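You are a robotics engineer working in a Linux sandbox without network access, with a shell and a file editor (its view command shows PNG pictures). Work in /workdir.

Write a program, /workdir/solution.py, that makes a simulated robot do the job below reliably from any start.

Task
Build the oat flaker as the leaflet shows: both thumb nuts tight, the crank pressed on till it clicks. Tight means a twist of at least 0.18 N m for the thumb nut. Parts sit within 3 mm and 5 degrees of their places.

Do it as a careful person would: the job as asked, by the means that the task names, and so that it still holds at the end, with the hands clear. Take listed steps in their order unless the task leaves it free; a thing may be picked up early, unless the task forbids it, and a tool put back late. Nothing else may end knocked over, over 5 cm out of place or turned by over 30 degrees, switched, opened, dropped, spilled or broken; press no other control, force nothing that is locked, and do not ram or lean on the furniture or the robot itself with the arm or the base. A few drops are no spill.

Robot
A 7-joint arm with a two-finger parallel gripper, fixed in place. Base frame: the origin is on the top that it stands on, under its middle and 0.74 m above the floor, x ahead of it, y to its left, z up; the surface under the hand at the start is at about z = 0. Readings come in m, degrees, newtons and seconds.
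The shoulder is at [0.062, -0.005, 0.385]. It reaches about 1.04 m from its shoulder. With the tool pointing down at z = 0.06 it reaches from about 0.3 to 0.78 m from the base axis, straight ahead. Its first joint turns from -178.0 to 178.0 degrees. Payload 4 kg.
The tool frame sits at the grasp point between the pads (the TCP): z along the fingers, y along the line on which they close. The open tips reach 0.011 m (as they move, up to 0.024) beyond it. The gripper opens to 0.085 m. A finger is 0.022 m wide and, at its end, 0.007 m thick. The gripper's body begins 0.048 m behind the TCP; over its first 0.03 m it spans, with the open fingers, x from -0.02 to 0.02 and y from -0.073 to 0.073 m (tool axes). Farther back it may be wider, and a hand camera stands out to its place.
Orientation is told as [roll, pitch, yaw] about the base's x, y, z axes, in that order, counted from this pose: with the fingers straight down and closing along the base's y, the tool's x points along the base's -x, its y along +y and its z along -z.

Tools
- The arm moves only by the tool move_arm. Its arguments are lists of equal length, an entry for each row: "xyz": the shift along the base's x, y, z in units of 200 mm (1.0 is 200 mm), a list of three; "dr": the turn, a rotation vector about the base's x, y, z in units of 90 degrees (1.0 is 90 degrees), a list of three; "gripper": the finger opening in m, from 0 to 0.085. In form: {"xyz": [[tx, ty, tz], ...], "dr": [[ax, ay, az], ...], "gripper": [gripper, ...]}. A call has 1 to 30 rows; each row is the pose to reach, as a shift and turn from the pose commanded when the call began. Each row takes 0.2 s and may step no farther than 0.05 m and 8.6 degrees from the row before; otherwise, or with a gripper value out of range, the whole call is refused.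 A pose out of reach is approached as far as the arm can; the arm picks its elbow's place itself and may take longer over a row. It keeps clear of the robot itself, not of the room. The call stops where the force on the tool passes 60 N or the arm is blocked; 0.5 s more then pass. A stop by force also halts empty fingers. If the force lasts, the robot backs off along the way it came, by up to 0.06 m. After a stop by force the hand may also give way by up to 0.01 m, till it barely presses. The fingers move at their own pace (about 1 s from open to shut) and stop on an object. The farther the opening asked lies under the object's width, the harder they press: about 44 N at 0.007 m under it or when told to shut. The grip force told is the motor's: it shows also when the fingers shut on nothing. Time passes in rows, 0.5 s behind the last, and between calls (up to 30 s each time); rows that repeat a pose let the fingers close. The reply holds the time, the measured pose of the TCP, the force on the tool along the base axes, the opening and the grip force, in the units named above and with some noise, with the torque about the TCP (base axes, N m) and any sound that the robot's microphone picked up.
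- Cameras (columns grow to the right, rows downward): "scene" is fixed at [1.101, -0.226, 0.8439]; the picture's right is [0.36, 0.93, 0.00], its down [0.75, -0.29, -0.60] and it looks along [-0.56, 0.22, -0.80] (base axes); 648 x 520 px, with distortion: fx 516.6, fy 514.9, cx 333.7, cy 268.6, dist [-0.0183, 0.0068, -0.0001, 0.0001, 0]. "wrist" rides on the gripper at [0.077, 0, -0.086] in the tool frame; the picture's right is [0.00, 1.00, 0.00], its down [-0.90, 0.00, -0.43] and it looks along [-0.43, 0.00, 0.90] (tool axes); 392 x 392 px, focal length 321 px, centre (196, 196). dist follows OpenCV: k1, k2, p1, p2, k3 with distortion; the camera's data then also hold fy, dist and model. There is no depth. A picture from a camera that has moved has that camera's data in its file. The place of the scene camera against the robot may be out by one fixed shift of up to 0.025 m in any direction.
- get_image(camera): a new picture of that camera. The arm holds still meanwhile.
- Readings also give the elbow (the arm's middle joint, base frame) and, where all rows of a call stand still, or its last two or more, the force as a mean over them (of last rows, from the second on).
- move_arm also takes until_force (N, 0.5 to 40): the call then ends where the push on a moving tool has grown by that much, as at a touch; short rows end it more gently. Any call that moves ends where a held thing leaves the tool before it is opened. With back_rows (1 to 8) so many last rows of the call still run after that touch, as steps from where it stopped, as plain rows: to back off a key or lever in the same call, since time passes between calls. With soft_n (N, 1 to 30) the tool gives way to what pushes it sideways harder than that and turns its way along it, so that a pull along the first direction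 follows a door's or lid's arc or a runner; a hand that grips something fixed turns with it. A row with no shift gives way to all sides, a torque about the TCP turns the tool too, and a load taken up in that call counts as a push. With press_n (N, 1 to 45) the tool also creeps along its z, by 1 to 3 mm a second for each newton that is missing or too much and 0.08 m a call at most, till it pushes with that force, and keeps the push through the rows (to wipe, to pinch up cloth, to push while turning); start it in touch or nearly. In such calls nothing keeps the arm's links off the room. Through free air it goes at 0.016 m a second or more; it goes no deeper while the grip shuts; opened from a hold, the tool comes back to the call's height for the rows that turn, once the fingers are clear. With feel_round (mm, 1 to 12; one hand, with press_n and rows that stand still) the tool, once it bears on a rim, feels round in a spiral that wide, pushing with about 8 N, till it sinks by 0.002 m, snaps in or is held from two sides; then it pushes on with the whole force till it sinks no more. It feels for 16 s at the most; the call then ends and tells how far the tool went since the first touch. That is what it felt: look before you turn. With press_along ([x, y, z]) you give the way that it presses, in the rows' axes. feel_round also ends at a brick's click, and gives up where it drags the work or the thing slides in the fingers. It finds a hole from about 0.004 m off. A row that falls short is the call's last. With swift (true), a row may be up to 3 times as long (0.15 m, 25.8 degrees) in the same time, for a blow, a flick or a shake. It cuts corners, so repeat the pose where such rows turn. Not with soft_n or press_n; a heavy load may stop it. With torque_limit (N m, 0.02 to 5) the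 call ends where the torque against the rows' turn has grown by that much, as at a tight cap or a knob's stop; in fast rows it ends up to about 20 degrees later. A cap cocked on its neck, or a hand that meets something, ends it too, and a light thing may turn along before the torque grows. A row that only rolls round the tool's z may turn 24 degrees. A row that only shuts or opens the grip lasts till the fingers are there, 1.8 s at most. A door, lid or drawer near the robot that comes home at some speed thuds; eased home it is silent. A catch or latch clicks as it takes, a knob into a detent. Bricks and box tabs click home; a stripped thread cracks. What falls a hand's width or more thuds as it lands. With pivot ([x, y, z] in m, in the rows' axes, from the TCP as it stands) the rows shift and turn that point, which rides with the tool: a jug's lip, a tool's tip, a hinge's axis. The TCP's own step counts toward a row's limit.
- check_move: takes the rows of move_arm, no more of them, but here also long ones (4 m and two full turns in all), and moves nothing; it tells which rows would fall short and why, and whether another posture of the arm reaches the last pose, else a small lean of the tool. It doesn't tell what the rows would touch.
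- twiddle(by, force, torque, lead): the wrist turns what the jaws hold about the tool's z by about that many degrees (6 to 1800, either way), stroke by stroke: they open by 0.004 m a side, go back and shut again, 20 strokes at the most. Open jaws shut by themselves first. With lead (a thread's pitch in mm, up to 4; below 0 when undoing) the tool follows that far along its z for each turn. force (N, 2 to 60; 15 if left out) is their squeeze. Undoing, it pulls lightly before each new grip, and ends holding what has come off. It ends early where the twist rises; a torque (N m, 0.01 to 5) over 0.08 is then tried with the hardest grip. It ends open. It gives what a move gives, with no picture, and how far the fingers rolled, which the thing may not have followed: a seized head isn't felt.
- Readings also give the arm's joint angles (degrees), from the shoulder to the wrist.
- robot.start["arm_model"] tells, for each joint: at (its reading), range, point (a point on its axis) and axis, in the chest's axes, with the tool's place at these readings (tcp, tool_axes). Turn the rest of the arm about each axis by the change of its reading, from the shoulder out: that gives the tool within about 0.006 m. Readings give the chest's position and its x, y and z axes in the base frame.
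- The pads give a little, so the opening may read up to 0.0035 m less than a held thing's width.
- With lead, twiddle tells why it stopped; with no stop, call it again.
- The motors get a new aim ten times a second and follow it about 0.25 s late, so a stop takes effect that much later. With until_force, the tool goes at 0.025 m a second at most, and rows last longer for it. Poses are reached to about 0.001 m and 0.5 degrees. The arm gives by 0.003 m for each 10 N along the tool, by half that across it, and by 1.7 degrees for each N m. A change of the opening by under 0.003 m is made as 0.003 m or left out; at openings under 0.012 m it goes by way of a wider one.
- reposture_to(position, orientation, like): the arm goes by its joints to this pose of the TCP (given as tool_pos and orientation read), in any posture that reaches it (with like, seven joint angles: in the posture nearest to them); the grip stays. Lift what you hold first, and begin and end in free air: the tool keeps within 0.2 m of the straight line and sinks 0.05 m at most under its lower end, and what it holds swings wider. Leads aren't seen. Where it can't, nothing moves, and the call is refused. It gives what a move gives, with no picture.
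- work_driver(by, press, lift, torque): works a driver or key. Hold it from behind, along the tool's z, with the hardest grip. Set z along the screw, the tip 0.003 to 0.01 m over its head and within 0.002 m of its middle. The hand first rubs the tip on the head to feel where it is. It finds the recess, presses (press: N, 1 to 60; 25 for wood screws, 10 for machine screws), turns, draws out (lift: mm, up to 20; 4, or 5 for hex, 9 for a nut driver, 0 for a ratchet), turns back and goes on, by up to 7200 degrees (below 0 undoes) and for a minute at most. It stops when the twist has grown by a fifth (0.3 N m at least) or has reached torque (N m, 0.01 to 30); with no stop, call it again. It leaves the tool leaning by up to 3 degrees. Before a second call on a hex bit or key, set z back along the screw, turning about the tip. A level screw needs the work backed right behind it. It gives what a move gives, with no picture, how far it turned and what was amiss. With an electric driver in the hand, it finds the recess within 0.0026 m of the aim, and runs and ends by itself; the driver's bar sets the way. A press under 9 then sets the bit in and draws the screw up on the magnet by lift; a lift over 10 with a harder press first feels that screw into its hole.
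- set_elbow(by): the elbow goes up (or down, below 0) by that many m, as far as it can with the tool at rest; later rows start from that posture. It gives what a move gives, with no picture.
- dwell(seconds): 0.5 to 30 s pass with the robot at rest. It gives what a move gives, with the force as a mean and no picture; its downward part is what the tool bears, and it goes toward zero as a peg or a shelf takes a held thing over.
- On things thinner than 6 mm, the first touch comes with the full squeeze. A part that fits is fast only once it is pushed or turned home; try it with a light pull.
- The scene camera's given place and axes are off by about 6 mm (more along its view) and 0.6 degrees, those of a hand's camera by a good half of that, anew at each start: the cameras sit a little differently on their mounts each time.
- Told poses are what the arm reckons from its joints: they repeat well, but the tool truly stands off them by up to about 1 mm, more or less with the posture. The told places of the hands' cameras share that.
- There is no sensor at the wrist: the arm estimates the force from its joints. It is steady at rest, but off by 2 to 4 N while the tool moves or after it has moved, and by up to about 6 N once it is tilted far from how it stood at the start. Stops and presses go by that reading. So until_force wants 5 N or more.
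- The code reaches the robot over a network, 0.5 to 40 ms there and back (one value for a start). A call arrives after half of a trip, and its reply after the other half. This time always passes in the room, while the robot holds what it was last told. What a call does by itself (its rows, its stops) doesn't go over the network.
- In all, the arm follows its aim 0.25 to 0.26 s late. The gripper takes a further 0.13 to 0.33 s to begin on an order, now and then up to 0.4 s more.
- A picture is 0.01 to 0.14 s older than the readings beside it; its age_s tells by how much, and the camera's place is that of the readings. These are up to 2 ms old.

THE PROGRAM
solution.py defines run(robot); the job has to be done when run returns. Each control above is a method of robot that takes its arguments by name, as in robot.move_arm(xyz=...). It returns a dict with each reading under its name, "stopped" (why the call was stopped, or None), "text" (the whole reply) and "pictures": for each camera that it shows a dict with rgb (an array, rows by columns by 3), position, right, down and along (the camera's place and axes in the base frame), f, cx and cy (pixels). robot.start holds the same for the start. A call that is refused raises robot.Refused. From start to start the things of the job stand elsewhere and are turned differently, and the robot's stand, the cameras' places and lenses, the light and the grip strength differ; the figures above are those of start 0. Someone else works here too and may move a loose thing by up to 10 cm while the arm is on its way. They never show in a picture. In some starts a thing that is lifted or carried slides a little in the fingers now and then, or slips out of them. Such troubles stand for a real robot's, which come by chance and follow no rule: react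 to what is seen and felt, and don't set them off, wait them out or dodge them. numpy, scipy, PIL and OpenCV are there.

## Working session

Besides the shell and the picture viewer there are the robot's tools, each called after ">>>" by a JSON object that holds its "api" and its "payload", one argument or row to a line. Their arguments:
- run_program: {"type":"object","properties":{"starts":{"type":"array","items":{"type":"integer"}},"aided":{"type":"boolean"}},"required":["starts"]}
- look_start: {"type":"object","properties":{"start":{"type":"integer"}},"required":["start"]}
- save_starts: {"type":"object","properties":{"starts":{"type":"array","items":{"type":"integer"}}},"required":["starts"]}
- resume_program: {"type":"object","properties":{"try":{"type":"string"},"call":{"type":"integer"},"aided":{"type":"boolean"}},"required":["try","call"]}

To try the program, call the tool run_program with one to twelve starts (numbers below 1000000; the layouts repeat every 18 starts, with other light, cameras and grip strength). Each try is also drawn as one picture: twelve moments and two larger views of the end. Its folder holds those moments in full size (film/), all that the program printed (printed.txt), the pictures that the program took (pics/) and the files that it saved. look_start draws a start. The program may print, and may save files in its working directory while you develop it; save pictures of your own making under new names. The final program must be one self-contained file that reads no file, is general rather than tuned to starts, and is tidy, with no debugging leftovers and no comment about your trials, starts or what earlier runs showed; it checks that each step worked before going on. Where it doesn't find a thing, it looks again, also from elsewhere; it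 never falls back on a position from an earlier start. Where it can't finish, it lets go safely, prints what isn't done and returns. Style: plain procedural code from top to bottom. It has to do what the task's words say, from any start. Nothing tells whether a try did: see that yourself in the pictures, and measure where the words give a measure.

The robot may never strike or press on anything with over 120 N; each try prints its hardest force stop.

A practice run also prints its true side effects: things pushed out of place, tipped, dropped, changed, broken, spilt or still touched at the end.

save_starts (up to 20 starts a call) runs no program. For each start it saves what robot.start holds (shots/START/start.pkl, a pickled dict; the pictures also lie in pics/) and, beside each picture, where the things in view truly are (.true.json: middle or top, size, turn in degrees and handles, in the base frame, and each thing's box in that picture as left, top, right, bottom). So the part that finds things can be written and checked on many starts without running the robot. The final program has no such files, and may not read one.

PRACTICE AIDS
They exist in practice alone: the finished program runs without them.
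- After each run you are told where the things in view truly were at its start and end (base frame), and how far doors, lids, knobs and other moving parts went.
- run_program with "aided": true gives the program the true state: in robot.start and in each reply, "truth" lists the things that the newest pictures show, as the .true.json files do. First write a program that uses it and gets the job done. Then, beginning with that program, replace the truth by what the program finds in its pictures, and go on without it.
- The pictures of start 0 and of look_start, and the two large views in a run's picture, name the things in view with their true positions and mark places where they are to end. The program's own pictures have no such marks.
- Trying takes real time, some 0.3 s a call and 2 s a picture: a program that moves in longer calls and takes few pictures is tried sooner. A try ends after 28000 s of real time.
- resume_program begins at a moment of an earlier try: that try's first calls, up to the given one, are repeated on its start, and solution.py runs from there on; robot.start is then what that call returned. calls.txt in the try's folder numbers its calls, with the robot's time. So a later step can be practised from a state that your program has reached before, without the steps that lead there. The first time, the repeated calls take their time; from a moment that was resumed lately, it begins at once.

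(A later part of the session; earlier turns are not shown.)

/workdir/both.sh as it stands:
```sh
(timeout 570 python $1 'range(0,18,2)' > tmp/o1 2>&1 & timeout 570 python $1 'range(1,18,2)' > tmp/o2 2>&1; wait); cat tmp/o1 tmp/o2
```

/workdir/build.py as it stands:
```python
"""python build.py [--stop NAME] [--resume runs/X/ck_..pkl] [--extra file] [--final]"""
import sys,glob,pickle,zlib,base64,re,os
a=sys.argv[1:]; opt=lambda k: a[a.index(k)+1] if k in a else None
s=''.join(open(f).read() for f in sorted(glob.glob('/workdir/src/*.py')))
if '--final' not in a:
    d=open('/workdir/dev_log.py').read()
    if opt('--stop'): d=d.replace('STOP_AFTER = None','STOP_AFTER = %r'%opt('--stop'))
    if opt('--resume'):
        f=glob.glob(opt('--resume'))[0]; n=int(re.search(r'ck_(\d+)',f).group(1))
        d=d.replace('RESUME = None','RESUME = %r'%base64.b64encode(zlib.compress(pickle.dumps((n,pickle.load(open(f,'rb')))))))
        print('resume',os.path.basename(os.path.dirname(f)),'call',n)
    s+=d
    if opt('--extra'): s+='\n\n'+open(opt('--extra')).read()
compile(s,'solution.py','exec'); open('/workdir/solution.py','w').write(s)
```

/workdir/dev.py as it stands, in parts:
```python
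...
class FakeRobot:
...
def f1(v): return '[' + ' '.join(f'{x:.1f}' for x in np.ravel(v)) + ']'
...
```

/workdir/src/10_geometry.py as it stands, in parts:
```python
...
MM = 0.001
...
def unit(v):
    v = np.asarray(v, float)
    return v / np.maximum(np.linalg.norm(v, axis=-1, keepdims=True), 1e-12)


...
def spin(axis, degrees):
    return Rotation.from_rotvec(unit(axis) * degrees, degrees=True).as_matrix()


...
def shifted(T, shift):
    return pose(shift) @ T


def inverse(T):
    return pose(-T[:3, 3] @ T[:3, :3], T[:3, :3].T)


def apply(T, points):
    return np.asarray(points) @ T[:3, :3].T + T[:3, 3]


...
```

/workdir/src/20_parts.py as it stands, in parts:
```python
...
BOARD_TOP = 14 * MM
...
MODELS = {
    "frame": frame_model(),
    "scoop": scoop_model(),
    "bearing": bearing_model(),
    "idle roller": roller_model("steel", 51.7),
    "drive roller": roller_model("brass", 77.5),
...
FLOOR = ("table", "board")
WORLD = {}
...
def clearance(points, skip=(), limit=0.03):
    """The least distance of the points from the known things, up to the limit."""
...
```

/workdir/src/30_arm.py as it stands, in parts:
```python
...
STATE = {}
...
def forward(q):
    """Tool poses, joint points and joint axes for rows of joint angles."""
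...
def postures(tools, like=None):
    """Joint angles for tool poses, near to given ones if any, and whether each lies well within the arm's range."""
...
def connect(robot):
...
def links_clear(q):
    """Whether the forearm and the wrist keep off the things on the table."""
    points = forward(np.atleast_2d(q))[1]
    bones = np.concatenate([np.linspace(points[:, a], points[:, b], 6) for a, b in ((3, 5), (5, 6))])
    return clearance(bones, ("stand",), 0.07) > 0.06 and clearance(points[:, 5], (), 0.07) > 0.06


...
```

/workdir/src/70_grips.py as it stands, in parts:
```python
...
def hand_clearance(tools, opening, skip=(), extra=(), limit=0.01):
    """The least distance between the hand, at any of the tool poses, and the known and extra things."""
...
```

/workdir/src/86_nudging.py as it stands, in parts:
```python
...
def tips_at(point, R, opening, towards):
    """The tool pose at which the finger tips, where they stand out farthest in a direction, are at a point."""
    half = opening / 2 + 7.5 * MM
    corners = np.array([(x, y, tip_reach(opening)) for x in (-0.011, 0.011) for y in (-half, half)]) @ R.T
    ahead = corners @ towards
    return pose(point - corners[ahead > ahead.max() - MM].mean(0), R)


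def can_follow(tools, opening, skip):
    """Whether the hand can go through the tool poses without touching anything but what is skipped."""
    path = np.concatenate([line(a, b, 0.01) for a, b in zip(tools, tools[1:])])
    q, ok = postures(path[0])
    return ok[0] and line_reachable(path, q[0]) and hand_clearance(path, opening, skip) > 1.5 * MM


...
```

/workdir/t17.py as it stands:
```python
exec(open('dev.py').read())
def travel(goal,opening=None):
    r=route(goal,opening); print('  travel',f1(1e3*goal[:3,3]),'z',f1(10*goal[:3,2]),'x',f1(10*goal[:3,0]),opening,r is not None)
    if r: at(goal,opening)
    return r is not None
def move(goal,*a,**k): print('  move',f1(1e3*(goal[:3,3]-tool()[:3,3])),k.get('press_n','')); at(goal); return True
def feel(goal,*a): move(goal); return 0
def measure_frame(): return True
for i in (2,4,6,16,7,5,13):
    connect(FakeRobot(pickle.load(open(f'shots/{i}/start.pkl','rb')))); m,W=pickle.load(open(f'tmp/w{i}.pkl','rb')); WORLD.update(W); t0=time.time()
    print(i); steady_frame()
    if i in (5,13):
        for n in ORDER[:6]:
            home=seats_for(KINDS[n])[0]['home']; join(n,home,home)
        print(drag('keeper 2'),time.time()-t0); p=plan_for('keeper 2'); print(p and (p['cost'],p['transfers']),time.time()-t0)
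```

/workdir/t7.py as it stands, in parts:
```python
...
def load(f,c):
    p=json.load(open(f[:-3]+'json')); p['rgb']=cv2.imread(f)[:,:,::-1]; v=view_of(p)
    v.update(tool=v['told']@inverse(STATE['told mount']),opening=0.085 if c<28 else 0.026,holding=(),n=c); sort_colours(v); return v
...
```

```bash
cd /workdir && cat > t18.py <<'EOF'
exec(open('dev.py').read())
for i in (4,6):
    connect(FakeRobot(pickle.load(open(f'shots/{i}/start.pkl','rb')))); m,W=pickle.load(open(f'tmp/w{i}.pkl','rb')); WORLD.update(W)
    frame, board = WORLD["frame"]["T"], WORLD["board"]["T"]
    across = apply(inverse(board), frame[:3, 3])[1]
    inward, over = -np.sign(across) * board[:3, 1], abs(across) - 0.072
    print(i,'frame at',f1(1e3*frame[:3,3]),'over',over,'inward in frame axes',f1(10*inward@frame[:3,:3]),'inward',f1(10*inward))
    for side in sorted((0.07 * X, -0.07 * X, 0.06 * Y, -0.06 * Y), key=lambda side: frame[:3, :3] @ unit(side) @ inward)[:2]:
        push = -unit(frame[:3, :3] @ side * (1, 1, 0))
        far, skin = min(over / (push @ inward), 0.038 - STATE["shoved"]), apply(frame, MODELS["frame"]["skin"])
        print(' side',side,'far',far,'push',f1(10*push))
        while far > 0 and clearance(skin + np.linspace(0.3, 1, 4)[:, None, None] * far * push, FLOOR + ("frame",)) < 4 * MM:
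            far -= 4 * MM
        print('  far',far, {n:round(1e3*clearance(skin+0.03*push,[k for k in WORLD if k!=n])) for n in WORLD if clearance(skin+0.03*push,[k for k in WORLD if k!=n])<0.02})
        contact = np.r_[apply(frame, side)[:2], BOARD_TOP + 3 * MM]
        for lean, opening, facing in itertools.product((10, 25, 40), (0.07, 0.03), (-1, 1)):
            R = spin(np.cross(push, Z), lean) @ np.c_[facing * push, facing * np.cross(-Z, push), -Z]
            touch = tips_at(contact, R, opening, push - 0.5 * Z)
            above, ready, end = [shifted(touch, shift) for shift in (0.06 * Z - 0.012 * push, -0.012 * push, far * push)]
            print('   ',lean,opening,facing,'z',f1(10*R[:,2]),postures([above,touch,end])[1],round(1e3*hand_clearance([above,ready],opening)),round(1e3*hand_clearance([touch,end],opening,('frame',))),can_follow([above, ready, shifted(touch, -4 * MM * push)], opening, ()),can_follow([touch, end], opening, ("frame",)))
EOF
python t18.py
```

```text
4 frame at [588.4 21.0 13.4] over 0.029646130903564452 inward in frame axes [9.7 -2.6 -0.3] inward [-7.1 7.1 0.0]
 side [-0.07 -0.   -0.  ] far 0.030686729265705592 push [-8.7 5.0 0.0]
  far 0.030686729265705592 {'table': 11, 'board': -2, 'frame': -11}
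    10 0.07 -1 z [-1.5 0.9 -9.8] [ True  True  True] 3 9 False False
    10 0.07 1 z [-1.5 0.9 -9.8] [ True  True  True] -14 9 False False
    10 0.03 -1 z [-1.5 0.9 -9.8] [ True  True  True] 4 10 False False
    10 0.03 1 z [-1.5 0.9 -9.8] [ True  True  True] -6 10 False False
    25 0.07 -1 z [-3.7 2.1 -9.1] [False  True  True] 8 8 False True
    25 0.07 1 z [-3.7 2.1 -9.1] [False  True  True] 3 8 False True
    25 0.03 -1 z [-3.7 2.1 -9.1] [False False  True] 8 8 False False
    25 0.03 1 z [-3.7 2.1 -9.1] [False False  True] 8 8 False False
    40 0.07 -1 z [-5.6 3.2 -7.7] [False False False] 3 3 False False
    40 0.07 1 z [-5.6 3.2 -7.7] [False False False] 3 3 False False
    40 0.03 -1 z [-5.6 3.2 -7.7] [False False False] 3 3 False False
    40 0.03 1 z [-5.6 3.2 -7.7] [False False False] 3 3 False False
 side [0.   0.06 0.  ] far 0.038 push [5.0 8.7 0.0]
  far 0.038 {'table': 11, 'board': -2, 'frame': -9, 'nut 1': 18}
    10 0.07 -1 z [0.9 1.5 -9.8] [ True  True  True] -1 -1 False False
    10 0.07 1 z [0.9 1.5 -9.8] [ True  True  True] -1 -1 False False
    10 0.03 -1 z [0.9 1.5 -9.8] [ True  True  True] -1 -1 False False
    10 0.03 1 z [0.9 1.5 -9.8] [ True  True  True] -1 -1 False False
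    25 0.07 -1 z [2.1 3.7 -9.1] [ True  True  True] -6 -6 False False
    25 0.07 1 z [2.1 3.7 -9.1] [ True  True  True] -6 -6 False False
    25 0.03 -1 z [2.1 3.7 -9.1] [ True  True  True] -6 -6 False False
    25 0.03 1 z [2.1 3.7 -9.1] [ True  True  True] -6 -6 False False
    40 0.07 -1 z [3.2 5.6 -7.7] [ True  True  True] -7 -7 False False
    40 0.07 1 z [3.2 5.6 -7.7] [ True False  True] -7 -7 False False
    40 0.03 -1 z [3.2 5.6 -7.7] [ True  True  True] -7 -7 False False
    40 0.03 1 z [3.2 5.6 -7.7] [ True  True  True] -7 -7 False False
6 frame at [486.5 -404.4 13.9] over 0.03169045823581297 inward in frame axes [-10.0 -0.2 -0.3] inward [0.0 10.0 -0.0]
 side [0.07 0.   0.  ] far 0.0316975570916595 push [0.2 10.0 0.0]
  far 0.0316975570916595 {'table': 12, 'board': -1, 'frame': -11}
    10 0.07 -1 z [0.0 1.7 -9.8] [ True  True  True] 4 10 False False
    10 0.07 1 z [0.0 1.7 -9.8] [ True  True  True] -15 10 False False
    10 0.03 -1 z [0.0 1.7 -9.8] [ True  True  True] 5 10 False False
    10 0.03 1 z [0.0 1.7 -9.8] [ True  True  True] -7 10 False False
    25 0.07 -1 z [0.1 4.2 -9.1] [False False False] 8 8 False False
    25 0.07 1 z [0.1 4.2 -9.1] [False False False] 3 8 False False
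    25 0.03 -1 z [0.1 4.2 -9.1] [False False False] 8 8 False False
    25 0.03 1 z [0.1 4.2 -9.1] [False False False] 8 8 False False
    40 0.07 -1 z [0.1 6.4 -7.7] [False False False] 3 3 False False
    40 0.07 1 z [0.1 6.4 -7.7] [False False False] 3 3 False False
    40 0.03 -1 z [0.1 6.4 -7.7] [False False False] 3 3 False False
    40 0.03 1 z [0.1 6.4 -7.7] [False False False] 3 3 False False
 side [0.   0.06 0.  ] far 0.038 push [-10.0 0.2 0.0]
  far 0.038 {'table': 12, 'board': -1, 'frame': -9}
    10 0.07 -1 z [-1.7 0.0 -9.8] [ True  True  True] -1 -1 False False
    10 0.07 1 z [-1.7 0.0 -9.8] [ True  True  True] -1 -1 False False
    10 0.03 -1 z [-1.7 0.0 -9.8] [ True  True  True] -1 -1 False False
    10 0.03 1 z [-1.7 0.0 -9.8] [ True  True  True] -1 -1 False False
    25 0.07 -1 z [-4.2 0.1 -9.1] [False False  True] -6 -6 False False
    25 0.07 1 z [-4.2 0.1 -9.1] [False False  True] -6 -6 False False
    25 0.03 -1 z [-4.2 0.1 -9.1] [False False False] -6 -6 False False
    25 0.03 1 z [-4.2 0.1 -9.1] [False False False] -6 -6 False False
    40 0.07 -1 z [-6.4 0.1 -7.7] [False False False] -7 -7 False False
    40 0.07 1 z [-6.4 0.1 -7.7] [False False False] -7 -7 False False
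    40 0.03 -1 z [-6.4 0.1 -7.7] [False False False] -7 -7 False False
    40 0.03 1 z [-6.4 0.1 -7.7] [False False False] -7 -7 False False
```

```bash
cd /workdir && cat >> t18.py <<'EOF'
    side=min((0.07 * X, -0.07 * X, 0.06 * Y, -0.06 * Y), key=lambda side: frame[:3, :3] @ unit(side) @ inward)
    push = -unit(frame[:3, :3] @ side * (1, 1, 0)); contact = np.r_[apply(frame, side)[:2], BOARD_TOP + 3 * MM]
    for lean in (5,10,15,20):
        facing=-1;opening=0.07
        R = spin(np.cross(push, Z), lean) @ np.c_[facing * push, facing * np.cross(-Z, push), -Z]
        touch = tips_at(contact, R, opening, push - 0.5 * Z)
        above, ready, end = [shifted(touch, shift) for shift in (0.06 * Z - 0.012 * push, -0.012 * push, 0.03 * push)]
        q,ok=postures([above,ready,touch,end]); print('L',lean,ok); print(np.degrees(q).round()); print(links_clear(q), postures([above,ready,touch,end],q[0])[1])
EOF
python t18.py | grep -A6 '^L' | head -60; python - <<'EOF'
exec(open('/workdir/dev.py').read())
connect(FakeRobot(pickle.load(open(f'/workdir/shots/4/start.pkl','rb')))); print(np.degrees(STATE['arm']['range']))
EOF
```

```text
L 5 [ True  True  True  True]
[[ -4.  63.  -0.  61.  -2.  60. -25.]
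 [ -4.  68.  -0.  61.  -3.  55. -25.]
 [ -3.  67.  -0.  64.  -3.  53. -25.]
 [ -2.  64.  -0.  72.  -3.  48. -26.]]
False [ True  True  True  True]
L 10 [ True  True  True  True]
[[ -5.  67.  -0.  53.  -4.  70. -23.]
 [ -5.  72.  -0.  52.  -5.  65. -23.]
 [ -4.  71.  -0.  56.  -5.  62. -23.]
 [ -3.  67.  -0.  65.  -5.  57. -24.]]
False [ True  True  True  True]
L 15 [ True  True  True  True]
[[ -6.  71.  -0.  43.  -6.  79. -22.]
 [ -6.  77.  -0.  42.  -6.  75. -22.]
 [ -5.  75.  -0.  47.  -6.  72. -22.]
 [ -4.  71.  -0.  57.  -7.  66. -22.]]
False [ True  True  True  True]
L 20 [ True  True  True  True]
[[ -7.  77.  -0.  31.  -8.  90. -22.]
 [ -7.  83.  -0.  29.  -8.  87. -22.]
 [ -6.  80.  -0.  35.  -8.  83. -22.]
 [ -5.  75.  -0.  48.  -8.  75. -21.]]
False [ True  True  True  True]
6 frame at [486.5 -404.4 13.9] over 0.03169045823581297 inward in frame axes [-10.0 -0.2 -0.3] inward [0.0 10.0 -0.0]
--
L 5 [ True  True  True  True]
[[-51.  69.  -0.  47.  -3.  68. -39.]
 [-51.  74.  -0.  47.  -3.  63. -38.]
 [-51.  73.  -0.  50.  -4.  61. -39.]
 [-49.  70.  -0.  58.  -4.  56. -40.]]
False [ True  True  True  True]
L 10 [ True  True  True  True]
[[-53.  73.  -0.  38.  -6.  77. -37.]
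 [-53.  78.  -0.  37.  -6.  73. -36.]
 [-52.  77.  -0.  41.  -7.  70. -37.]
 [-51.  73.  -0.  51.  -7.  64. -37.]]
False [ True  True  True  True]
L 15 [ True  True  True  True]
[[-54.  79.  -0.  25.  -9.  88. -36.]
 [-54.  85.  -0.  23.  -9.  84. -35.]
 [-54.  82.  -0.  30.  -9.  81. -35.]
 [-52.  77.  -0.  42. -10.  73. -36.]]
False [ True  True  True  True]
L 20 [False False False  True]
[[-55.  84.   0.  15. -12.  97. -36.]
 [-55. 100.   0. -11. -12. 108. -38.]
 [-55.  92.   0.   8. -12.  96. -36.]
 [-53.  82.   0.  31. -12.  83. -35.]]
False [False False False  True]
[[-175.  175.]
 [-126.  126.]
 [-175.  175.]
 [   2.  145.]
 [-175.  175.]
 [-117.  117.]
 [-175.  175.]]
```

```bash
cd /workdir && cat >> t18.py <<'EOF'
        points=forward(q)[1]; bones = np.concatenate([np.linspace(points[:, a], points[:, b], 6) for a, b in ((3, 5), (5, 6))])
        print('B',{n:round(1e3*clearance(bones,[k for k in WORLD if k!=n],0.1)) for n in WORLD if clearance(bones,[k for k in WORLD if k!=n],0.1)<0.09}, f1(1e3*points[1,5]),f1(1e3*points[1,6]), f1(1e3*WORLD['leaflet']['T'][:3,3]), round(1e3*hand_clearance([above,ready],0.07,[k for k in WORLD if k!='leaflet'],limit=0.05)))
EOF
python t18.py | grep '^B'
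```

```text
B {'frame': 38} [693.3 -40.1 340.6] [680.7 -32.6 173.7] [384.2 209.8 -0.0] 50
B {'frame': 37} [717.6 -54.1 335.9] [692.5 -39.4 171.0] [384.2 209.8 -0.0] 50
B {'frame': 40} [741.4 -67.9 328.8] [703.9 -46.0 167.0] [384.2 209.8 -0.0] 50
B {'frame': 53} [764.6 -81.3 319.4] [715.1 -52.5 162.0] [384.2 209.8 -0.0] 50
B {'frame': 38} [483.7 -525.7 340.6] [484.1 -511.1 173.8] [479.7 -108.8 -0.0] 50
B {'frame': 36} [483.0 -553.7 335.9] [483.8 -524.6 171.1] [479.7 -108.8 -0.0] 50
B {'frame': 40} [482.4 -581.3 328.8] [483.5 -537.9 167.2] [479.7 -108.8 -0.0] 50
B {'frame': 53} [475.6 -598.5 320.4] [476.5 -541.7 162.9] [479.7 -108.8 -0.0] 50
```

```bash
cd /workdir && python - <<'EOF'
p='src/30_arm.py'; s=open(p).read()
s=s.replace("""    bones = np.concatenate([np.linspace(points[:, a], points[:, b], 6) for a, b in ((3, 5), (5, 6))])
""","""    bones = np.linspace(points[:, 3], points[:, 5], 7)
""")
open(p,'w').write(s)
p='src/86_nudging.py'; s=open(p).read()
s=s.replace("itertools.product((10, 25, 40), (0.07, 0.03), (-1, 1))","itertools.product((12, 25, 6), (0.07, 0.03), (-1, 1))")
open(p,'w').write(s)
EOF
timeout 550 python t17.py
```

```text
2
  travel [625.3 53.6 94.0] z [-1.3 -4.0 -9.1] x [2.7 8.6 -4.2] 0.03 True
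  move [0.0 0.0 -60.0] 
  move [-14.1 -44.4 0.0] 
  move [3.6 11.4 0.0] 
  move [0.0 0.0 60.0] 
4
6
  travel [484.3 -502.1 98.1] z [0.0 2.1 -9.8] x [-0.2 -9.8 -2.1] 0.03 True
  move [0.0 0.0 -60.0] 
  move [1.0 43.7 0.0] 
  move [-0.3 -12.0 0.0] 
  move [0.0 0.0 60.0] 
16
  travel [413.7 488.7 98.1] z [0.4 -2.0 -9.8] x [-1.7 9.6 -2.1] 0.03 True
  move [0.0 0.0 -60.0] 
  move [6.2 -35.0 0.0] 
  move [-2.1 11.8 0.0] 
  move [0.0 0.0 60.0] 
7
5
  travel [400.8 751.4 92.8] z [2.0 3.7 -9.1] x [-9.8 0.4 -2.0] 0 True
  move [0.0 0.0 -53.0] 
  move [0.0 0.0 0.0] 8
  move [-10.0 17.3 0.0] 8
  move [0.0 0.0 50.0] 
True 0.1936631202697754
(np.float64(28.231395659672394), 2) 24.189907550811768
13
  travel [625.7 -317.3 86.4] z [0.0 0.0 -10.0] x [7.1 -7.1 0.0] 0 True
  move [0.0 0.0 -53.0] 
  move [0.0 0.0 0.0] 8
  move [-38.6 10.4 0.0] 8
  move [0.0 0.0 50.0] 
True 0.1831192970275879
(np.float64(9.302023690438755), 1) 3.284376621246338
```

```bash
cd /workdir && cat src/50_fit.py src/60_search.py
```

```text
# ---------------------------------------------------------------- fitting outlines

EDGE_LOSS = 0.1  # pixels by which blur draws a contour in


def covered(view, points, skip=()):
    """Which points are out of sight behind the known things, the fingers or what they hold."""
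    eye = eye_of(view)[:3, 3]
    result = hidden(points, eye, skip)
    for shape, T in ((hand_shape(view["opening"])["model"], view["tool"]),) + view["holding"]:
        if id(shape) not in skip:
            result |= blocked(shape, apply(inverse(T), points), apply(inverse(T), eye), 1.2 * MM)
    return result


def outline(shape, T, view, skip):
    """The indices of a model's edge samples that a view shows, and which lie on its contour."""
    eye = apply(inverse(T), eye_of(view)[:3, 3])
    first, second = [((eye - shape["point"]) * shape[side]).sum(1) > 0 for side in ("first", "second")]
    index = np.flatnonzero(np.where(shape["crease"], first | second, first != second))
    index = index[in_picture(view, pixels(view, apply(T, shape["point"][index])), 5)]
    index = index[~blocked(shape, shape["point"][index], eye, -0.3 * MM)]
    index = index[~covered(view, apply(T, shape["point"][index]), skip)]
    return index, ((first != second) | shape["rim"])[index]


def edge_offsets(shape, T, view, seen, reach):
    """How far (pixels) the picture's edges lie off a model's, with weights and derivatives.

    The derivatives are by the thing's pose and by the camera's mount."""
    index, contour = seen
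    eye = eye_of(view)
    points = apply(inverse(eye) @ T, shape["point"][index])
    uv = project(view, points)
    if reach > 2:
        reach = round(reach * np.clip(0.33 / points[:, 2].mean(), 1, 2))
    along = project(view, apply(inverse(eye) @ T, shape["point"][index] + MM * shape["tangent"][index])) - uv
    length = np.linalg.norm(along, axis=1) * points[:, 2] / (view["f"] * MM)
    along = unit(along)
    across = np.c_[-along[:, 1], along[:, 0]]
    outward = shape["point"][index] + MM * (shape["first"][index] + shape["second"][index])
    across[((project(view, apply(inverse(eye) @ T, outward)) - uv) * across).sum(1) < 0] *= -1
    steps = np.arange(-2 * reach - 1, 2 * reach + 1.1, 0.5)
    rows = uv[:, None] + steps[:, None] * across[:, None]
    profile = sum(sample(view["rgb"], rows + k * along[:, None], cv2.INTER_CUBIC) for k in (-1, 0, 1)).clip(0) / 3 + 10
    usual = profile.mean(1, keepdims=True)
    profile = 16 * np.sqrt(profile) if reach > 1.5 else 5.7 * np.sqrt(usual) * (profile / usual) ** 1.4
    slope = np.linalg.norm(profile[:, 2:] - profile[:, :-2], axis=2)
    left, middle, right = slope[:, :-2], slope[:, 1:-1], slope[:, 2:]
    peaks = (middle > left) * (middle >= right) * middle * np.exp(-0.5 * (steps[2:-2] / reach) ** 2)
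    suits = np.ones_like(peaks)
    if reach > 1.5:
        rows = np.clip(rows[:, 2:-2], 3, view["size"] - 4) + shape["colour"][index, None, None] * (0, view["size"][1])
        inner, outer = [sample(view["colours"], rows + side * across[:, None]) for side in (-2.5, 2.5)]
        suits = 0.1 + np.clip(inner - outer, 0, 0.9) * (contour & ~shape["rim"][index])[:, None]
    best = np.arange(len(index)), (peaks * suits).argmax(1)
    bend = np.minimum(left[best] - 2 * middle[best] + right[best], -1e-6)
    offset = steps[2:-2][best[1]] + np.clip(0.25 * (left[best] - right[best]) / bend, -0.5, 0.5)
    offset += EDGE_LOSS * (contour & ~shape["rim"][index])
    worth = np.where(contour, 1, 0.3) * np.minimum(length, 1)
    strength = (peaks[best] > 0) * middle[best] ** 2 / (middle[best] ** 2 + 10 ** 2)
    weight = worth * strength * suits[best] / (1 + (offset / (0.6 * reach)) ** 2) ** 2
    local = np.c_[across, -(across * points[:, :2]).sum(1) / points[:, 2]] * view["f"] / points[:, 2:]
    world = local @ eye[:3, :3].T
    return {"offset": offset, "weight": weight, "total": worth.sum(),
            "met": worth @ (ramp(np.abs(offset), 1.5, 0.6) * ramp(middle[best], 2, 7) * (peaks[best] > 0)),
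            "by pose": np.c_[np.cross(shape["point"][index] @ T[:3, :3].T, world), world],
            "by mount": -np.c_[np.cross(points, local), local]}


def trust(turns, shifts, axes=np.eye(3), lever=ORIGIN):
    """The weight of a guess that is good to so many degrees about, and mm along, the given axes.

    The shifts are those of the point at `lever` from the thing's origin."""
    spread = np.r_[np.radians(np.broadcast_to(turns, 3)), np.broadcast_to(shifts, 3) * MM]
    both = np.kron(np.eye(2), axes)
    both[:3, 3:] = np.cross(np.eye(3), lever) @ axes
    return both @ np.diag(spread ** -2.0) @ both.T


def adjust(things, views, reaches, calibrate=False):
    """Moves things (kind, T, prior, skip), and the camera's mount if asked, until the edges agree.

    Each view may stand a little off its told place. Notes the share of each contour that was met."""
    slack = np.zeros((len(views), 3))
    guesses = [thing["T"] for thing in things]
    first = 6 + slack.size
    for count, reach in enumerate(reaches):
        H = np.diag(np.r_[np.zeros(6), np.full(slack.size, (0.6 * MM) ** -2), np.zeros(6 * len(things))])
        H[:6, :6] = trust(1, 5) if calibrate else trust(1e-5, 1e-5)
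        b = -H.diagonal() * np.r_[np.zeros(6), slack.ravel(), np.zeros(6 * len(things))]
        for k, thing in enumerate(things):
            shape, own = MODELS[thing["kind"]], slice(first + 6 * k, first + 6 * k + 6)
            H[own, own], b[own] = thing["prior"], thing["prior"] @ difference(guesses[k], thing["T"])
            if count % 3 == 0:
                thing["seen"] = [outline(shape, thing["T"], view, thing["skip"]) for view in views]
            met = total = 0
            for j, (view, seen) in enumerate(zip(views, thing["seen"])):
                if len(seen[0]):
                    e = edge_offsets(shape, shifted(thing["T"], slack[j]), view, seen, reach)
                    J = np.c_[e["by mount"], e["by pose"][:, 3:], e["by pose"]]
                    columns = np.r_[0:6, 6 + 3 * j:9 + 3 * j, own]
                    H[np.ix_(columns, columns)] += (J.T * e["weight"]) @ J
                    b[columns] += (J.T * e["weight"]) @ e["offset"]
                    met, total = met + e["met"], total + e["total"]
            thing["met"] = met / (total + 3)
        step = np.linalg.solve(H, b)
        slack += step[6:first].reshape(-1, 3)
        if calibrate:
            STATE["mount"] = STATE["mount"] @ nudged(pose(), step[:6])
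        for thing, own in zip(things, step[first:].reshape(-1, 6)):
            thing["T"] = nudged(thing["T"], own)


def colouring(kind, T, views, skip):
    """How far the faces of a model that the views show have its main colour, from 0 to 1."""
    shape = MODELS[kind]
    main = shape["patches"][2] == COLOURS.index(MAIN_COLOUR.get(kind, "board" if kind == "board" else "white"))
    points, areas, colours = [rows[main] for rows in shape["patches"]]
    good = total = 0
    for view in views:
        eye = apply(inverse(T), eye_of(view)[:3, 3])
        uv = pixels(view, apply(T, points))
        size = (unit(eye - points) * unit(areas)).sum(1).clip(0) * in_picture(view, uv)
        size *= ~blocked(shape, points, eye, -0.3 * MM) & ~covered(view, apply(T, points), skip)
        good += size @ sample(view["colours"], (uv + colours[:, None] * (0, view["size"][1]))[None])[0]
        total += size.sum()
    return good / (total + 1)


def fit(kind, T, views, skip=(), prior=trust(10, 10), reaches=(6, 4, 3, 2, 2, 1.5, 1.5, 1, 1)):
    """Fits a model to the views: its pose, and how well edges and colours agree, from 0 to 1."""
    thing = {"kind": kind, "T": T, "prior": prior, "skip": skip}
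    adjust([thing], views, reaches)
    return thing["T"], thing["met"] * min(1, 0.2 + 2 * colouring(kind, thing["T"], views, skip))


def calibrate(views, names):
    """Finds how the camera truly sits on the hand, together with the poses of the named things."""
    things = [dict(WORLD[name], prior=LEVEL if name == "board" else trust(5, 8), skip=(name,)) for name in names]
    adjust(things, views, (8, 6, 5, 4, 3, 2, 2, 1.5, 1.5, 1.5, 1, 1, 1), calibrate=True)
    for name, thing in zip(names, things):
        WORLD[name]["T"] = thing["T"]


# ---------------------------------------------------------------- finding things

# The directions of a part that may point down when it lies at rest; the usual one comes first.
UNDERSIDES = {"frame": [-Z], "scoop": [-Z, X, -X, Z], "bearing": [-Z, X, Z, Y], "keeper": [-Z, X, Y],
              "idle roller": [-Z], "drive roller": [-Z], "bridge": [-Z], "nut": [-Z, X, Z],
              "hopper": [-Z, unit([1, 0, -0.45]), Z], "lid": [-Z, unit([0.7, 0, 0.7])], "crank": [-Y, Y]}
MAIN_COLOUR = {"frame": "wood", "hopper": "green", "scoop": "green", "crank": "red", "drive roller": "brass",
               "bridge": "wood", "lid": "wood", "nut": "brass", "keeper": "black", "bearing": "white",
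               "idle roller": "steel"}
RANDOM = np.random.default_rng(0)


def evidence(view, colour, skip):
    """The colour maps from -1 (against) to 1 (for), and 0 where something else is known to be."""
    free = np.zeros(view["size"][::-1], np.uint8)
    free[2:-2, 2:-2] = 1
    known = [(MODELS[thing["kind"]], thing["T"]) for name, thing in WORLD.items()
             if thing["kind"] in MAIN_COLOUR and name not in skip]
    for shape, T in known + [(hand_shape(view["opening"])["model"], view["tool"]), *view["holding"]]:
        for s in shape["solids"] * (id(shape) not in skip):
            corners = apply(inverse(eye_of(view)) @ T, s["corners"])
            if corners[:, 2].max() > 0.02:
                corners[:, 2] = corners[:, 2].clip(0.02)
                cv2.fillConvexPoly(free, cv2.convexHull(np.round(project(view, corners)).astype(np.int32)), 0)
    maps = view["colours"].reshape(len(COLOURS), *free.shape)
    stands_out = 0.62 * view["on board"] * (1 - maps[COLOURS.index("board")])
    maps = (2 * np.maximum(maps, np.maximum(maps[COLOURS.index(colour)], stands_out)) - 1) * cv2.erode(free, np.ones((3, 3)))
    return cv2.GaussianBlur(maps.reshape(view["colours"].shape), (0, 0), 1)


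def silhouette_scores(shape, turns, middles, views, maps):
    """For many poses: how far the evidence is for a model within its silhouette and against it just outside."""
    points, areas, colours = shape["patches"]
    grow = 1 + 0.008 / np.ptp(shape["corners"], axis=0)
    points = np.float32(np.vstack([points - shape["middle"], (points - shape["middle"]) * grow]))
    areas, colours = np.float32(np.vstack([areas, areas * grow.prod() / grow])), np.tile(colours, 2)
    signs, shares = [np.repeat(pair, len(points) // 2) for pair in ((1.7, -0.7), (0.3, 0.7))]
    scores, totals = np.zeros((2, len(turns)))
    for view, image in zip(views, maps):
        back = inverse(eye_of(view))
        R = np.float32((back[:3, :3] @ turns).transpose(0, 2, 1))
        at = points @ R + np.float32(apply(back, middles))[:, None]
        size = np.maximum(0, -np.einsum("nij,nij->ni", areas @ R, at)) / at[..., 2].clip(0.05)
        uv = np.clip(project(view, at), 0, view["size"] - 1) + colours[:, None] * (0, view["size"][1])
        said = sample(image, uv)
        scores += (size * said) @ signs
        totals += (size * (0.15 + 0.85 * np.abs(said))) @ shares
    return scores / (totals + 1e-9)


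def floor_gaps(shape, turns, middles, count=150):
    """For many poses: how far a part is above the board, or above the table where the board isn't."""
    points = np.vstack([p[::1 + len(p) // count] for p in (shape["point"], shape["corners"])]) - shape["middle"]
    points = apply(inverse(WORLD["board"]["T"]), points @ turns.transpose(0, 2, 1) + middles[:, None])
    inside = 0.02 - np.linalg.norm(np.maximum(np.abs(points[..., :2]) - (0.41, 0.1), 0), axis=-1)
    return (points[..., 2] - BOARD_TOP * ramp(inside, 0, 2 * MM)).min(1)


def settled(shape, T):
    """The pose that a part would sink into from this one, by tilting alone."""
    R, middle, step = T[:3, :3], apply(T, shape["middle"]), 5
    axes = np.array([ORIGIN] + [heading(a) for a in range(0, 360, 15)])
    for _ in range(40):
        turns = Rotation.from_rotvec(axes * step, degrees=True).as_matrix() @ R
        gaps = floor_gaps(shape, turns, np.tile(middle, (len(axes), 1)), 600)
        R, step = turns[gaps.argmax()], step if gaps.max() > gaps[0] + 0.002 * MM else step / 2
        if step < 0.1:
            break
    return pose(middle - gaps.max() * Z - R @ shape["middle"], R)


def search(kind, underside, centre, spread, views, maps, lean, lift, count=200):
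    """The pose near a centre whose silhouette suits best, with that side down and leaning about so much.

    The part is kept `lift` above the floor, or at any height if that is None."""
    shape = MODELS[kind]
    level = Rotation.from_matrix(aligning(underside, -Z))
    turns = Rotation.from_rotvec(np.linspace(0, 360, count)[:, None] * Z, degrees=True) * level
    middles, wobble = np.tile(centre, (count, 1)), np.array([lean, lean, 14.0])
    for step in range(12 if lean else 8):
        changed = ((np.arange(count) >= 10) | (step == 0))[:, None]
        turns = Rotation.from_rotvec(RANDOM.normal(size=(count, 3)) * wobble * changed, degrees=True) * turns
        middles = middles + RANDOM.normal(size=(count, 3)) * spread * changed
        if lift is not None:
            middles[:, 2] += lift - floor_gaps(shape, turns.as_matrix(), middles)
        scores = silhouette_scores(shape, turns.as_matrix(), middles, views, maps)
        best = np.argsort(-scores)[np.arange(count) % 20]
        turns, middles, spread, wobble = turns[best], middles[best], (0.77 if lean else 0.68) * spread, 0.8 * wobble
    R = turns[0].as_matrix()
    return pose(middles[0] - R @ shape["middle"], R), scores[best[0]]


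def views_of(point, views):
    """The last few of the views that have the point in them."""
    return [view for view in views if in_picture(view, pixels(view, point), 0)][-5:]


def twins(kind, T):
    """A pose, and those that give nearly the same silhouette."""
    middle = pose(MODELS[kind]["middle"])
    changes = {"frame": [turn(Z, a) for a in (90, 180, 270)], "drive roller": [turn(Z, 180)], "scoop": [turn(Z, 180)],
               "bearing": [middle @ turn(Y, 180) @ inverse(middle)], "nut": [middle @ turn(Y, 180) @ inverse(middle)]}
    return [T] + [T @ change for change in changes.get(kind, ())]


def judge(name, kind, T, views, maps, prior, bonus):
    """Fits a guess and rates it by its edges and its silhouette; likely ways of lying count more."""
    shape = MODELS[kind]
    T, edges = fit(kind, T, views, (name,), prior)
    turns, middles = T[None, :3, :3], apply(T, shape["middle"])[None]
    quality = max(edges - 0.2, (edges + silhouette_scores(shape, turns, middles, views, maps)[0]) / 2)
    movable = [other for other in WORLD if other == name or other not in ("leaflet", "stand", "frame")]
    quality -= 0.4 * ramp(clearance(apply(T, shape["skin"]), movable, MM), -5 * MM, -10 * MM)
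    usual = angle(T[:3, :3] @ UNDERSIDES[kind][0], -Z) < 45 or (kind == "keeper" and T[2, 2] < -0.7)
    sunk = ramp(floor_gaps(shape, turns, middles)[0], -2 * MM, -6 * MM)
    return {"T": T, "quality": quality, "score": quality + bonus + 0.04 * usual - 0.1 * sunk}


NOTHING = {"T": None, "quality": 0, "score": 0}


def recognise(name, centre, views, spread=0.01, anywhere=False):
    """Tries each way that a part may lie near a point, and gives the best."""
    kind, views = KINDS[name], views_of(centre, views)
    if len(views) < 2:
        return NOTHING
    maps = [evidence(view, MAIN_COLOUR[kind], (name,)) for view in views]
    lifts = (8 * MM, 0) if kind == "bridge" else (0,)
    ways = [(side, 0, lift) for side in UNDERSIDES[kind] for lift in lifts]
    from_edge = np.abs(np.abs(apply(inverse(WORLD["board"]["T"]), centre)[:2]) - (0.43, 0.12)).min()
    if anywhere or kind == "frame" or from_edge < MODELS[kind]["radius"] + 2 * spread:
        ways += [(side, 2 if kind == "frame" else 14, None if anywhere else 0) for side in UNDERSIDES[kind]]
    results = [search(kind, side, centre, spread, views, maps, lean, lift) for side, lean, lift in ways]
    enough = max(0.15, max(score for _, score in results) - 0.2)
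    judged = []
    if name in WORLD and np.linalg.norm(middle_of(name) - centre) < 0.015:
        T = WORLD[name]["T"]
        upright = np.abs(T[2, :3]).max() > 0.999 or "roller" in kind
        results.append((T, 1))
        ways.append((Z, 0 if upright else 1, 0))
    for (found, score), (side, lean, _) in zip(results, ways):
        for T in twins(kind, found) if score > enough else ():
            if lean or kind == "frame" or np.abs(side).max() < 1:
                judged.append(judge(name, kind, T, views, maps, trust(8, 6), 0.1 * (kind == "frame")))
            else:
                judged.append(judge(name, kind, T, views, maps, trust((0.2, 0.2, 10), (10, 10, 0.3)), 0.1))
            if lean and kind != "frame":
                T = settled(MODELS[kind], judged[-1]["T"])
                if gap(T, judged[-1]["T"])[1] < 50:
                    judged.append(judge(name, kind, T, views, maps, trust((0.4, 0.4, 10), (10, 10, 0.4)), 0.08))
    return max(judged + [NOTHING], key=lambda result: result["score"])


def likely_places(name, kind, views, count):
    """Where on and round the board the views agree that a part's colour is."""
    shape, cell = MODELS[kind], 0.004
    us, vs = np.meshgrid(np.arange(-0.62, 0.62, cell), np.arange(-0.3, 0.3, cell))
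    grid = apply(WORLD["board"]["T"], np.dstack([us, vs, np.full(us.shape, BOARD_TOP + min(shape["radius"] / 2, 0.05) - 0.006)]))
    votes, voters = np.zeros(us.shape), np.full(us.shape, 0.5)
    for view in views:
        image = np.vsplit(evidence(view, MAIN_COLOUR[kind], (name,)), len(COLOURS))[COLOURS.index(MAIN_COLOUR[kind])]
        vote = sample(image, pixels(view, grid))
        votes, voters = votes + vote.clip(0), voters + np.abs(vote)
    size = {"frame": 0.035, "hopper": 0.015, "scoop": 0.018, "bridge": 0.015, "lid": 0.015}.get(kind, 0.007) / cell
    share = votes / voters
    peaks = cv2.GaussianBlur(share, (0, 0), size) - 0.8 * cv2.GaussianBlur(share, (0, 0), 2.5 * size)
    for other in ("leaflet", "stand"):
        if other in WORLD:
            peaks[distance(shape_of(other), apply(inverse(WORLD[other]["T"]), grid.reshape(-1, 3))).reshape(us.shape) < 0] = 0
    places = []
    while len(places) < count and peaks.max() > 0.06:
        places.append(grid.reshape(-1, 3)[peaks.argmax()])
        peaks[np.linalg.norm(grid - places[-1], axis=2) < max(0.03, 0.8 * shape["radius"])] = 0
    return places


def find(name, views):
    """Searches the views for a part; notes it if it is there."""
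    kind, best = KINDS[name], NOTHING
    for place in likely_places(name, kind, views, 6):
        best = max(best, recognise(name, place, views), key=lambda result: result["score"])
        if best["quality"] > 0.78:
            break
    if best["quality"] > 0.45:
        put(name, kind, best["T"])
    return best["quality"]


LEVEL = trust((0.01, 0.01, 5), (50, 50, 0.01))


def find_board(views):
    guesses = [WORLD["board"]["T"] @ pose(X * along) for along in (-0.03, 0, 0.03)]
    fits = [fit("board", T, views, ("board",), LEVEL, (18, 14, 10, 8, 6, 4, 3, 2, 1.5)) for T in guesses]
    put("board", "board", max(fits, key=lambda found: found[1])[0])
    for view in views:
        sort_colours(view)


def find_leaflet(views):
    """The leaflet stands along one side of the board: the side where green drawings show."""
    sheet = np.mgrid[-0.2:0.2:60j, 0.19:0.3:20j, 0:0:1j].reshape(3, -1).T
    sheet[:, 2] = 2 * (sheet[:, 1] - 0.19)
    sides = [WORLD["board"]["T"] @ turn(Z, a) for a in (0, 180)]
    green = np.zeros(2)
    for (k, side), view in itertools.product(enumerate(sides), views):
        uv = pixels(view, apply(side, sheet))
        shown = in_picture(view, uv) & ~covered(view, apply(side, sheet))
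        green[k] += shown @ sample(view["colours"], (uv + (0, COLOURS.index("green") * view["size"][1]))[None])[0]
    fits = [fit("leaflet", sides[green.argmax()] @ pose((along, out, 0)), views, ("leaflet",), LEVEL, (12, 8, 5, 3, 2, 1.5))
            for along in np.arange(-0.12, 0.13, 0.04) for out in (0.165, 0.195, 0.225)]
    put("leaflet", "leaflet", max(fits, key=lambda found: found[1])[0])
```

```bash
cd /workdir && sed -i 's/itertools.product((12, 25, 6), (0.07, 0.03), (-1, 1))/itertools.product((18, 12, 25, 6), (0.07, 0.03), (-1, 1))/' src/86_nudging.py && sed -i 's/for i in (2,4,6,16,7,5,13)/for i in (2,4,6,16)/' t17.py && timeout 100 python t17.py; bash both.sh t4.py
```

```text
2
  travel [624.6 51.5 96.3] z [-0.9 -2.9 -9.5] x [2.9 9.1 -3.1] 0.03 True
  move [0.0 0.0 -60.0] 
  move [-14.1 -44.4 0.0] 
  move [3.6 11.4 0.0] 
  move [0.0 0.0 60.0] 
4
  travel [672.7 -27.9 89.1] z [-2.7 1.5 -9.5] x [8.2 -4.8 -3.1] 0.07 True
  move [0.0 0.0 -60.0] 
  move [-36.9 21.4 0.0] 
  move [10.4 -6.0 0.0] 
  move [0.0 0.0 60.0] 
6
  travel [484.3 -502.1 98.1] z [0.0 2.1 -9.8] x [-0.2 -9.8 -2.1] 0.03 True
  move [0.0 0.0 -60.0] 
  move [1.0 43.7 0.0] 
  move [-0.3 -12.0 0.0] 
  move [0.0 0.0 60.0] 
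16
  travel [413.8 488.5 89.1] z [0.5 -3.0 -9.5] x [-1.7 9.4 -3.1] 0.07 True
  move [0.0 0.0 -60.0] 
  move [6.2 -35.0 0.0] 
  move [-2.1 11.8 0.0] 
  move [0.0 0.0 60.0] 
hopper 52 0.1s; scoop 288 0.2s; crank 684 0.2s; drive roller 20 0.1s; bridge 126 0.1s; lid 78 0.1s; nut 374 0.1s; keeper 828 0.2s; bearing 810 0.3s; idle roller 20 0.0s; 
0 45s  sco10x2[2,15,15] bea17x2[21,45,45](9s) bea5[16,1,0] idl3[30,5,5] dri7[64,3,0] kee8[16,3,15](10s) kee8[16,15,15] bri4[48,1,0] nut4[25,3,0] nut8x2[25,15,15] hop7[58,11,45] lid4[22,15,15] cra12[20,15,21](13s)
2 34s  sco11x2[58,29,30] bea7[16,1,3] bea5[16,1,3] idl4[30,14,5] dri7[30,3,49] kee7[16,3,3] kee7[16,1,3] bri4[48,1,3] nut7x2[25,11,15] nut4[25,2,3] hop4[58,1,3] lid4[22,17,16] cra16x2[20,15,15](13s)
4 37s  sco5[2,6,2] bea5[16,1,2] bea5[16,1,2] idl3[30,0,2] dri7[64,13,2] kee7[16,3,2] kee7[16,0,2] bri4[48,1,2] nut4[25,5,2] nut4[25,1,2] hop4[58,2,2] lid5[22,26,29] cra16x2[20,15,15](18s)
6 32s  sco5[2,2,2] bea5[16,1,2] bea5[16,0,2] idl3[30,1,2] dri7[30,13,55] kee14[16,20,15](10s) kee9[16,8,2] bri4[48,0,2] nut4[25,4,2] nut11x2[25,30,60] hop4[58,1,2] lid4[22,1,2] cra16x2[20,15,15](9s)
8 40s  sco5[2,3,0] bea5[16,1,0] bea8[16,30,30] idl4[30,6,0] dri7[30,1,60] kee7[16,1,0](8s) kee7[16,2,0] bri7[48,15,15] nut8x2[25,9,15] nut4[25,3,0] hop4[58,1,0] lid4[22,20,15] cra18x2[20,7,7](19s)
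10 40s  sco10x2[2,27,30] bea5[16,1,0] bea11x2[16,1,0](9s) idl3[30,10,5] dri7[64,5,0] kee8[16,3,0] kee7[16,1,0] bri4[48,1,0] nut4[25,4,0] nut16x3[25,5,0] hop4[58,1,0] lid4[22,13,15] cra13[20,30,30](9s)
12 56s  sco11x2[2,28,30] bea15x2[21,21,15](20s) bea18x2[21,45,45] idl3[30,10,0] dri7[30,4,55] kee7[16,0,0] kee7[16,2,0] bri4[48,1,0] nut4[25,3,0] nut5[25,2,0] hop4[58,1,0] lid4[22,0,0] cra16x2[20,15,15](13s)
14 37s  sco9x2[58,13,15] bea5[16,0,0] bea5[16,11,0] idl3[30,0,5] dri7[64,15,0] kee7[16,1,0] kee8[16,16,0] bri4[48,1,0] nut4[25,6,0] nut4[25,1,0] hop4[58,1,0] lid4[22,1,0] cra15x2[20,15,15](14s)
16 39s  sco11x2[2,28,30] bea5[16,1,2] bea5[16,0,2] idl3[30,10,5] dri7[64,1,2] kee7[16,2,2] kee8[16,1,2] bri4[48,1,2] nut4[25,3,2] nut28x4[25,45,45] hop4[58,1,2] lid4[22,2,2] cra16x2[20,15,15](14s)
1 37s  sco5[2,2,0] bea6[16,15,0] bea5[16,0,0] idl4[30,10,5] dri6[30,1,55] kee7[16,4,0] kee7[16,1,0] bri5[48,15,15] nut4[25,2,0] nut4[25,4,0] hop4[58,1,0] lid4[22,1,0] cra15x2[20,7,7](16s)
3 42s  sco5[2,1,0] bea17x2[21,45,45] bea5[16,0,0] idl4[30,0,5] dri7[64,6,0] kee7[16,0,0] kee8[16,0,0] bri4[48,0,0] nut4[25,2,0] nut15x3[25,0,0] hop4[58,0,0] lid5[22,25,30] cra16x2[20,15,15](17s)
5 38s  sco5[2,3,0] bea6[16,1,15] bea5[16,0,0] idl4[30,1,5] dri7[64,2,0] kee7[16,15,0](8s) **keeper 2 NONE r=0.85** bri4[48,1,0] nut4[25,2,0] nut16x3[25,10,0] hop4[58,0,0] lid4[22,2,0] cra15x2[20,7,7](16s)
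7 33s  sco5[2,3,0] bea5[16,2,0] bea5[16,1,0] idl4[30,2,5] dri7[30,12,55] kee7[16,2,0] kee7[16,2,0] bri4[48,0,0] nut7x2[25,7,15] nut12x2[25,30,60] hop4[58,1,0] lid5[22,28,30] cra15x2[20,15,15](12s)
9 33s  sco5[2,4,0] bea5[16,6,0] bea5[16,2,0] idl4[30,5,5] dri7[64,2,0] kee7[16,5,0] kee7[16,0,0] bri5[48,15,15] nut7x2[25,11,15] nut4[25,8,0] hop4[58,2,0] lid4[22,15,15] cra15x2[20,7,7](16s)
11 30s  sco11x2[2,27,30] bea6[16,15,15] bea5[16,1,0] idl3[30,5,5] dri7[30,5,60] kee7[16,0,0] kee8[16,14,15] bri4[48,0,0] nut4[25,4,0] nut16x3[25,21,15] hop4[58,0,0] lid5[22,19,30] cra11[20,15,21]
13 36s  sco10x2[2,15,15] bea5[16,0,0] bea5[16,0,0] idl3[30,5,5] dri7[64,2,0] kee8[16,15,15] **keeper 2 NONE r=0.70**(10s) bri4[48,1,0] nut9x2[25,15,45] nut11x2[25,30,60] hop4[58,0,0] lid4[22,1,0] cra12[20,15,21](13s)
15 34s  sco5[2,3,0] bea5[16,1,0] bea5[16,0,0] idl4[30,1,5] dri7[64,3,0] kee7[16,1,0] kee9[16,7,0] bri4[48,1,0] nut4[25,5,0] nut4[25,4,0] hop4[58,1,0] lid4[22,2,0] cra15x2[20,7,7](14s)
17 43s  sco11x2[2,27,30] bea5[16,2,0] bea9[16,17,15] idl3[30,15,0] dri7[30,9,55] kee7[16,3,0] kee7[16,0,0] bri4[48,1,0] nut4[25,6,0] nut8x2[25,13,15] hop4[58,1,0] lid5[22,29,30] cra16[20,15,7](17s)
```

```bash
cd /workdir && python build.py && wc -l solution.py
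```

```text
2156 solution.py
```

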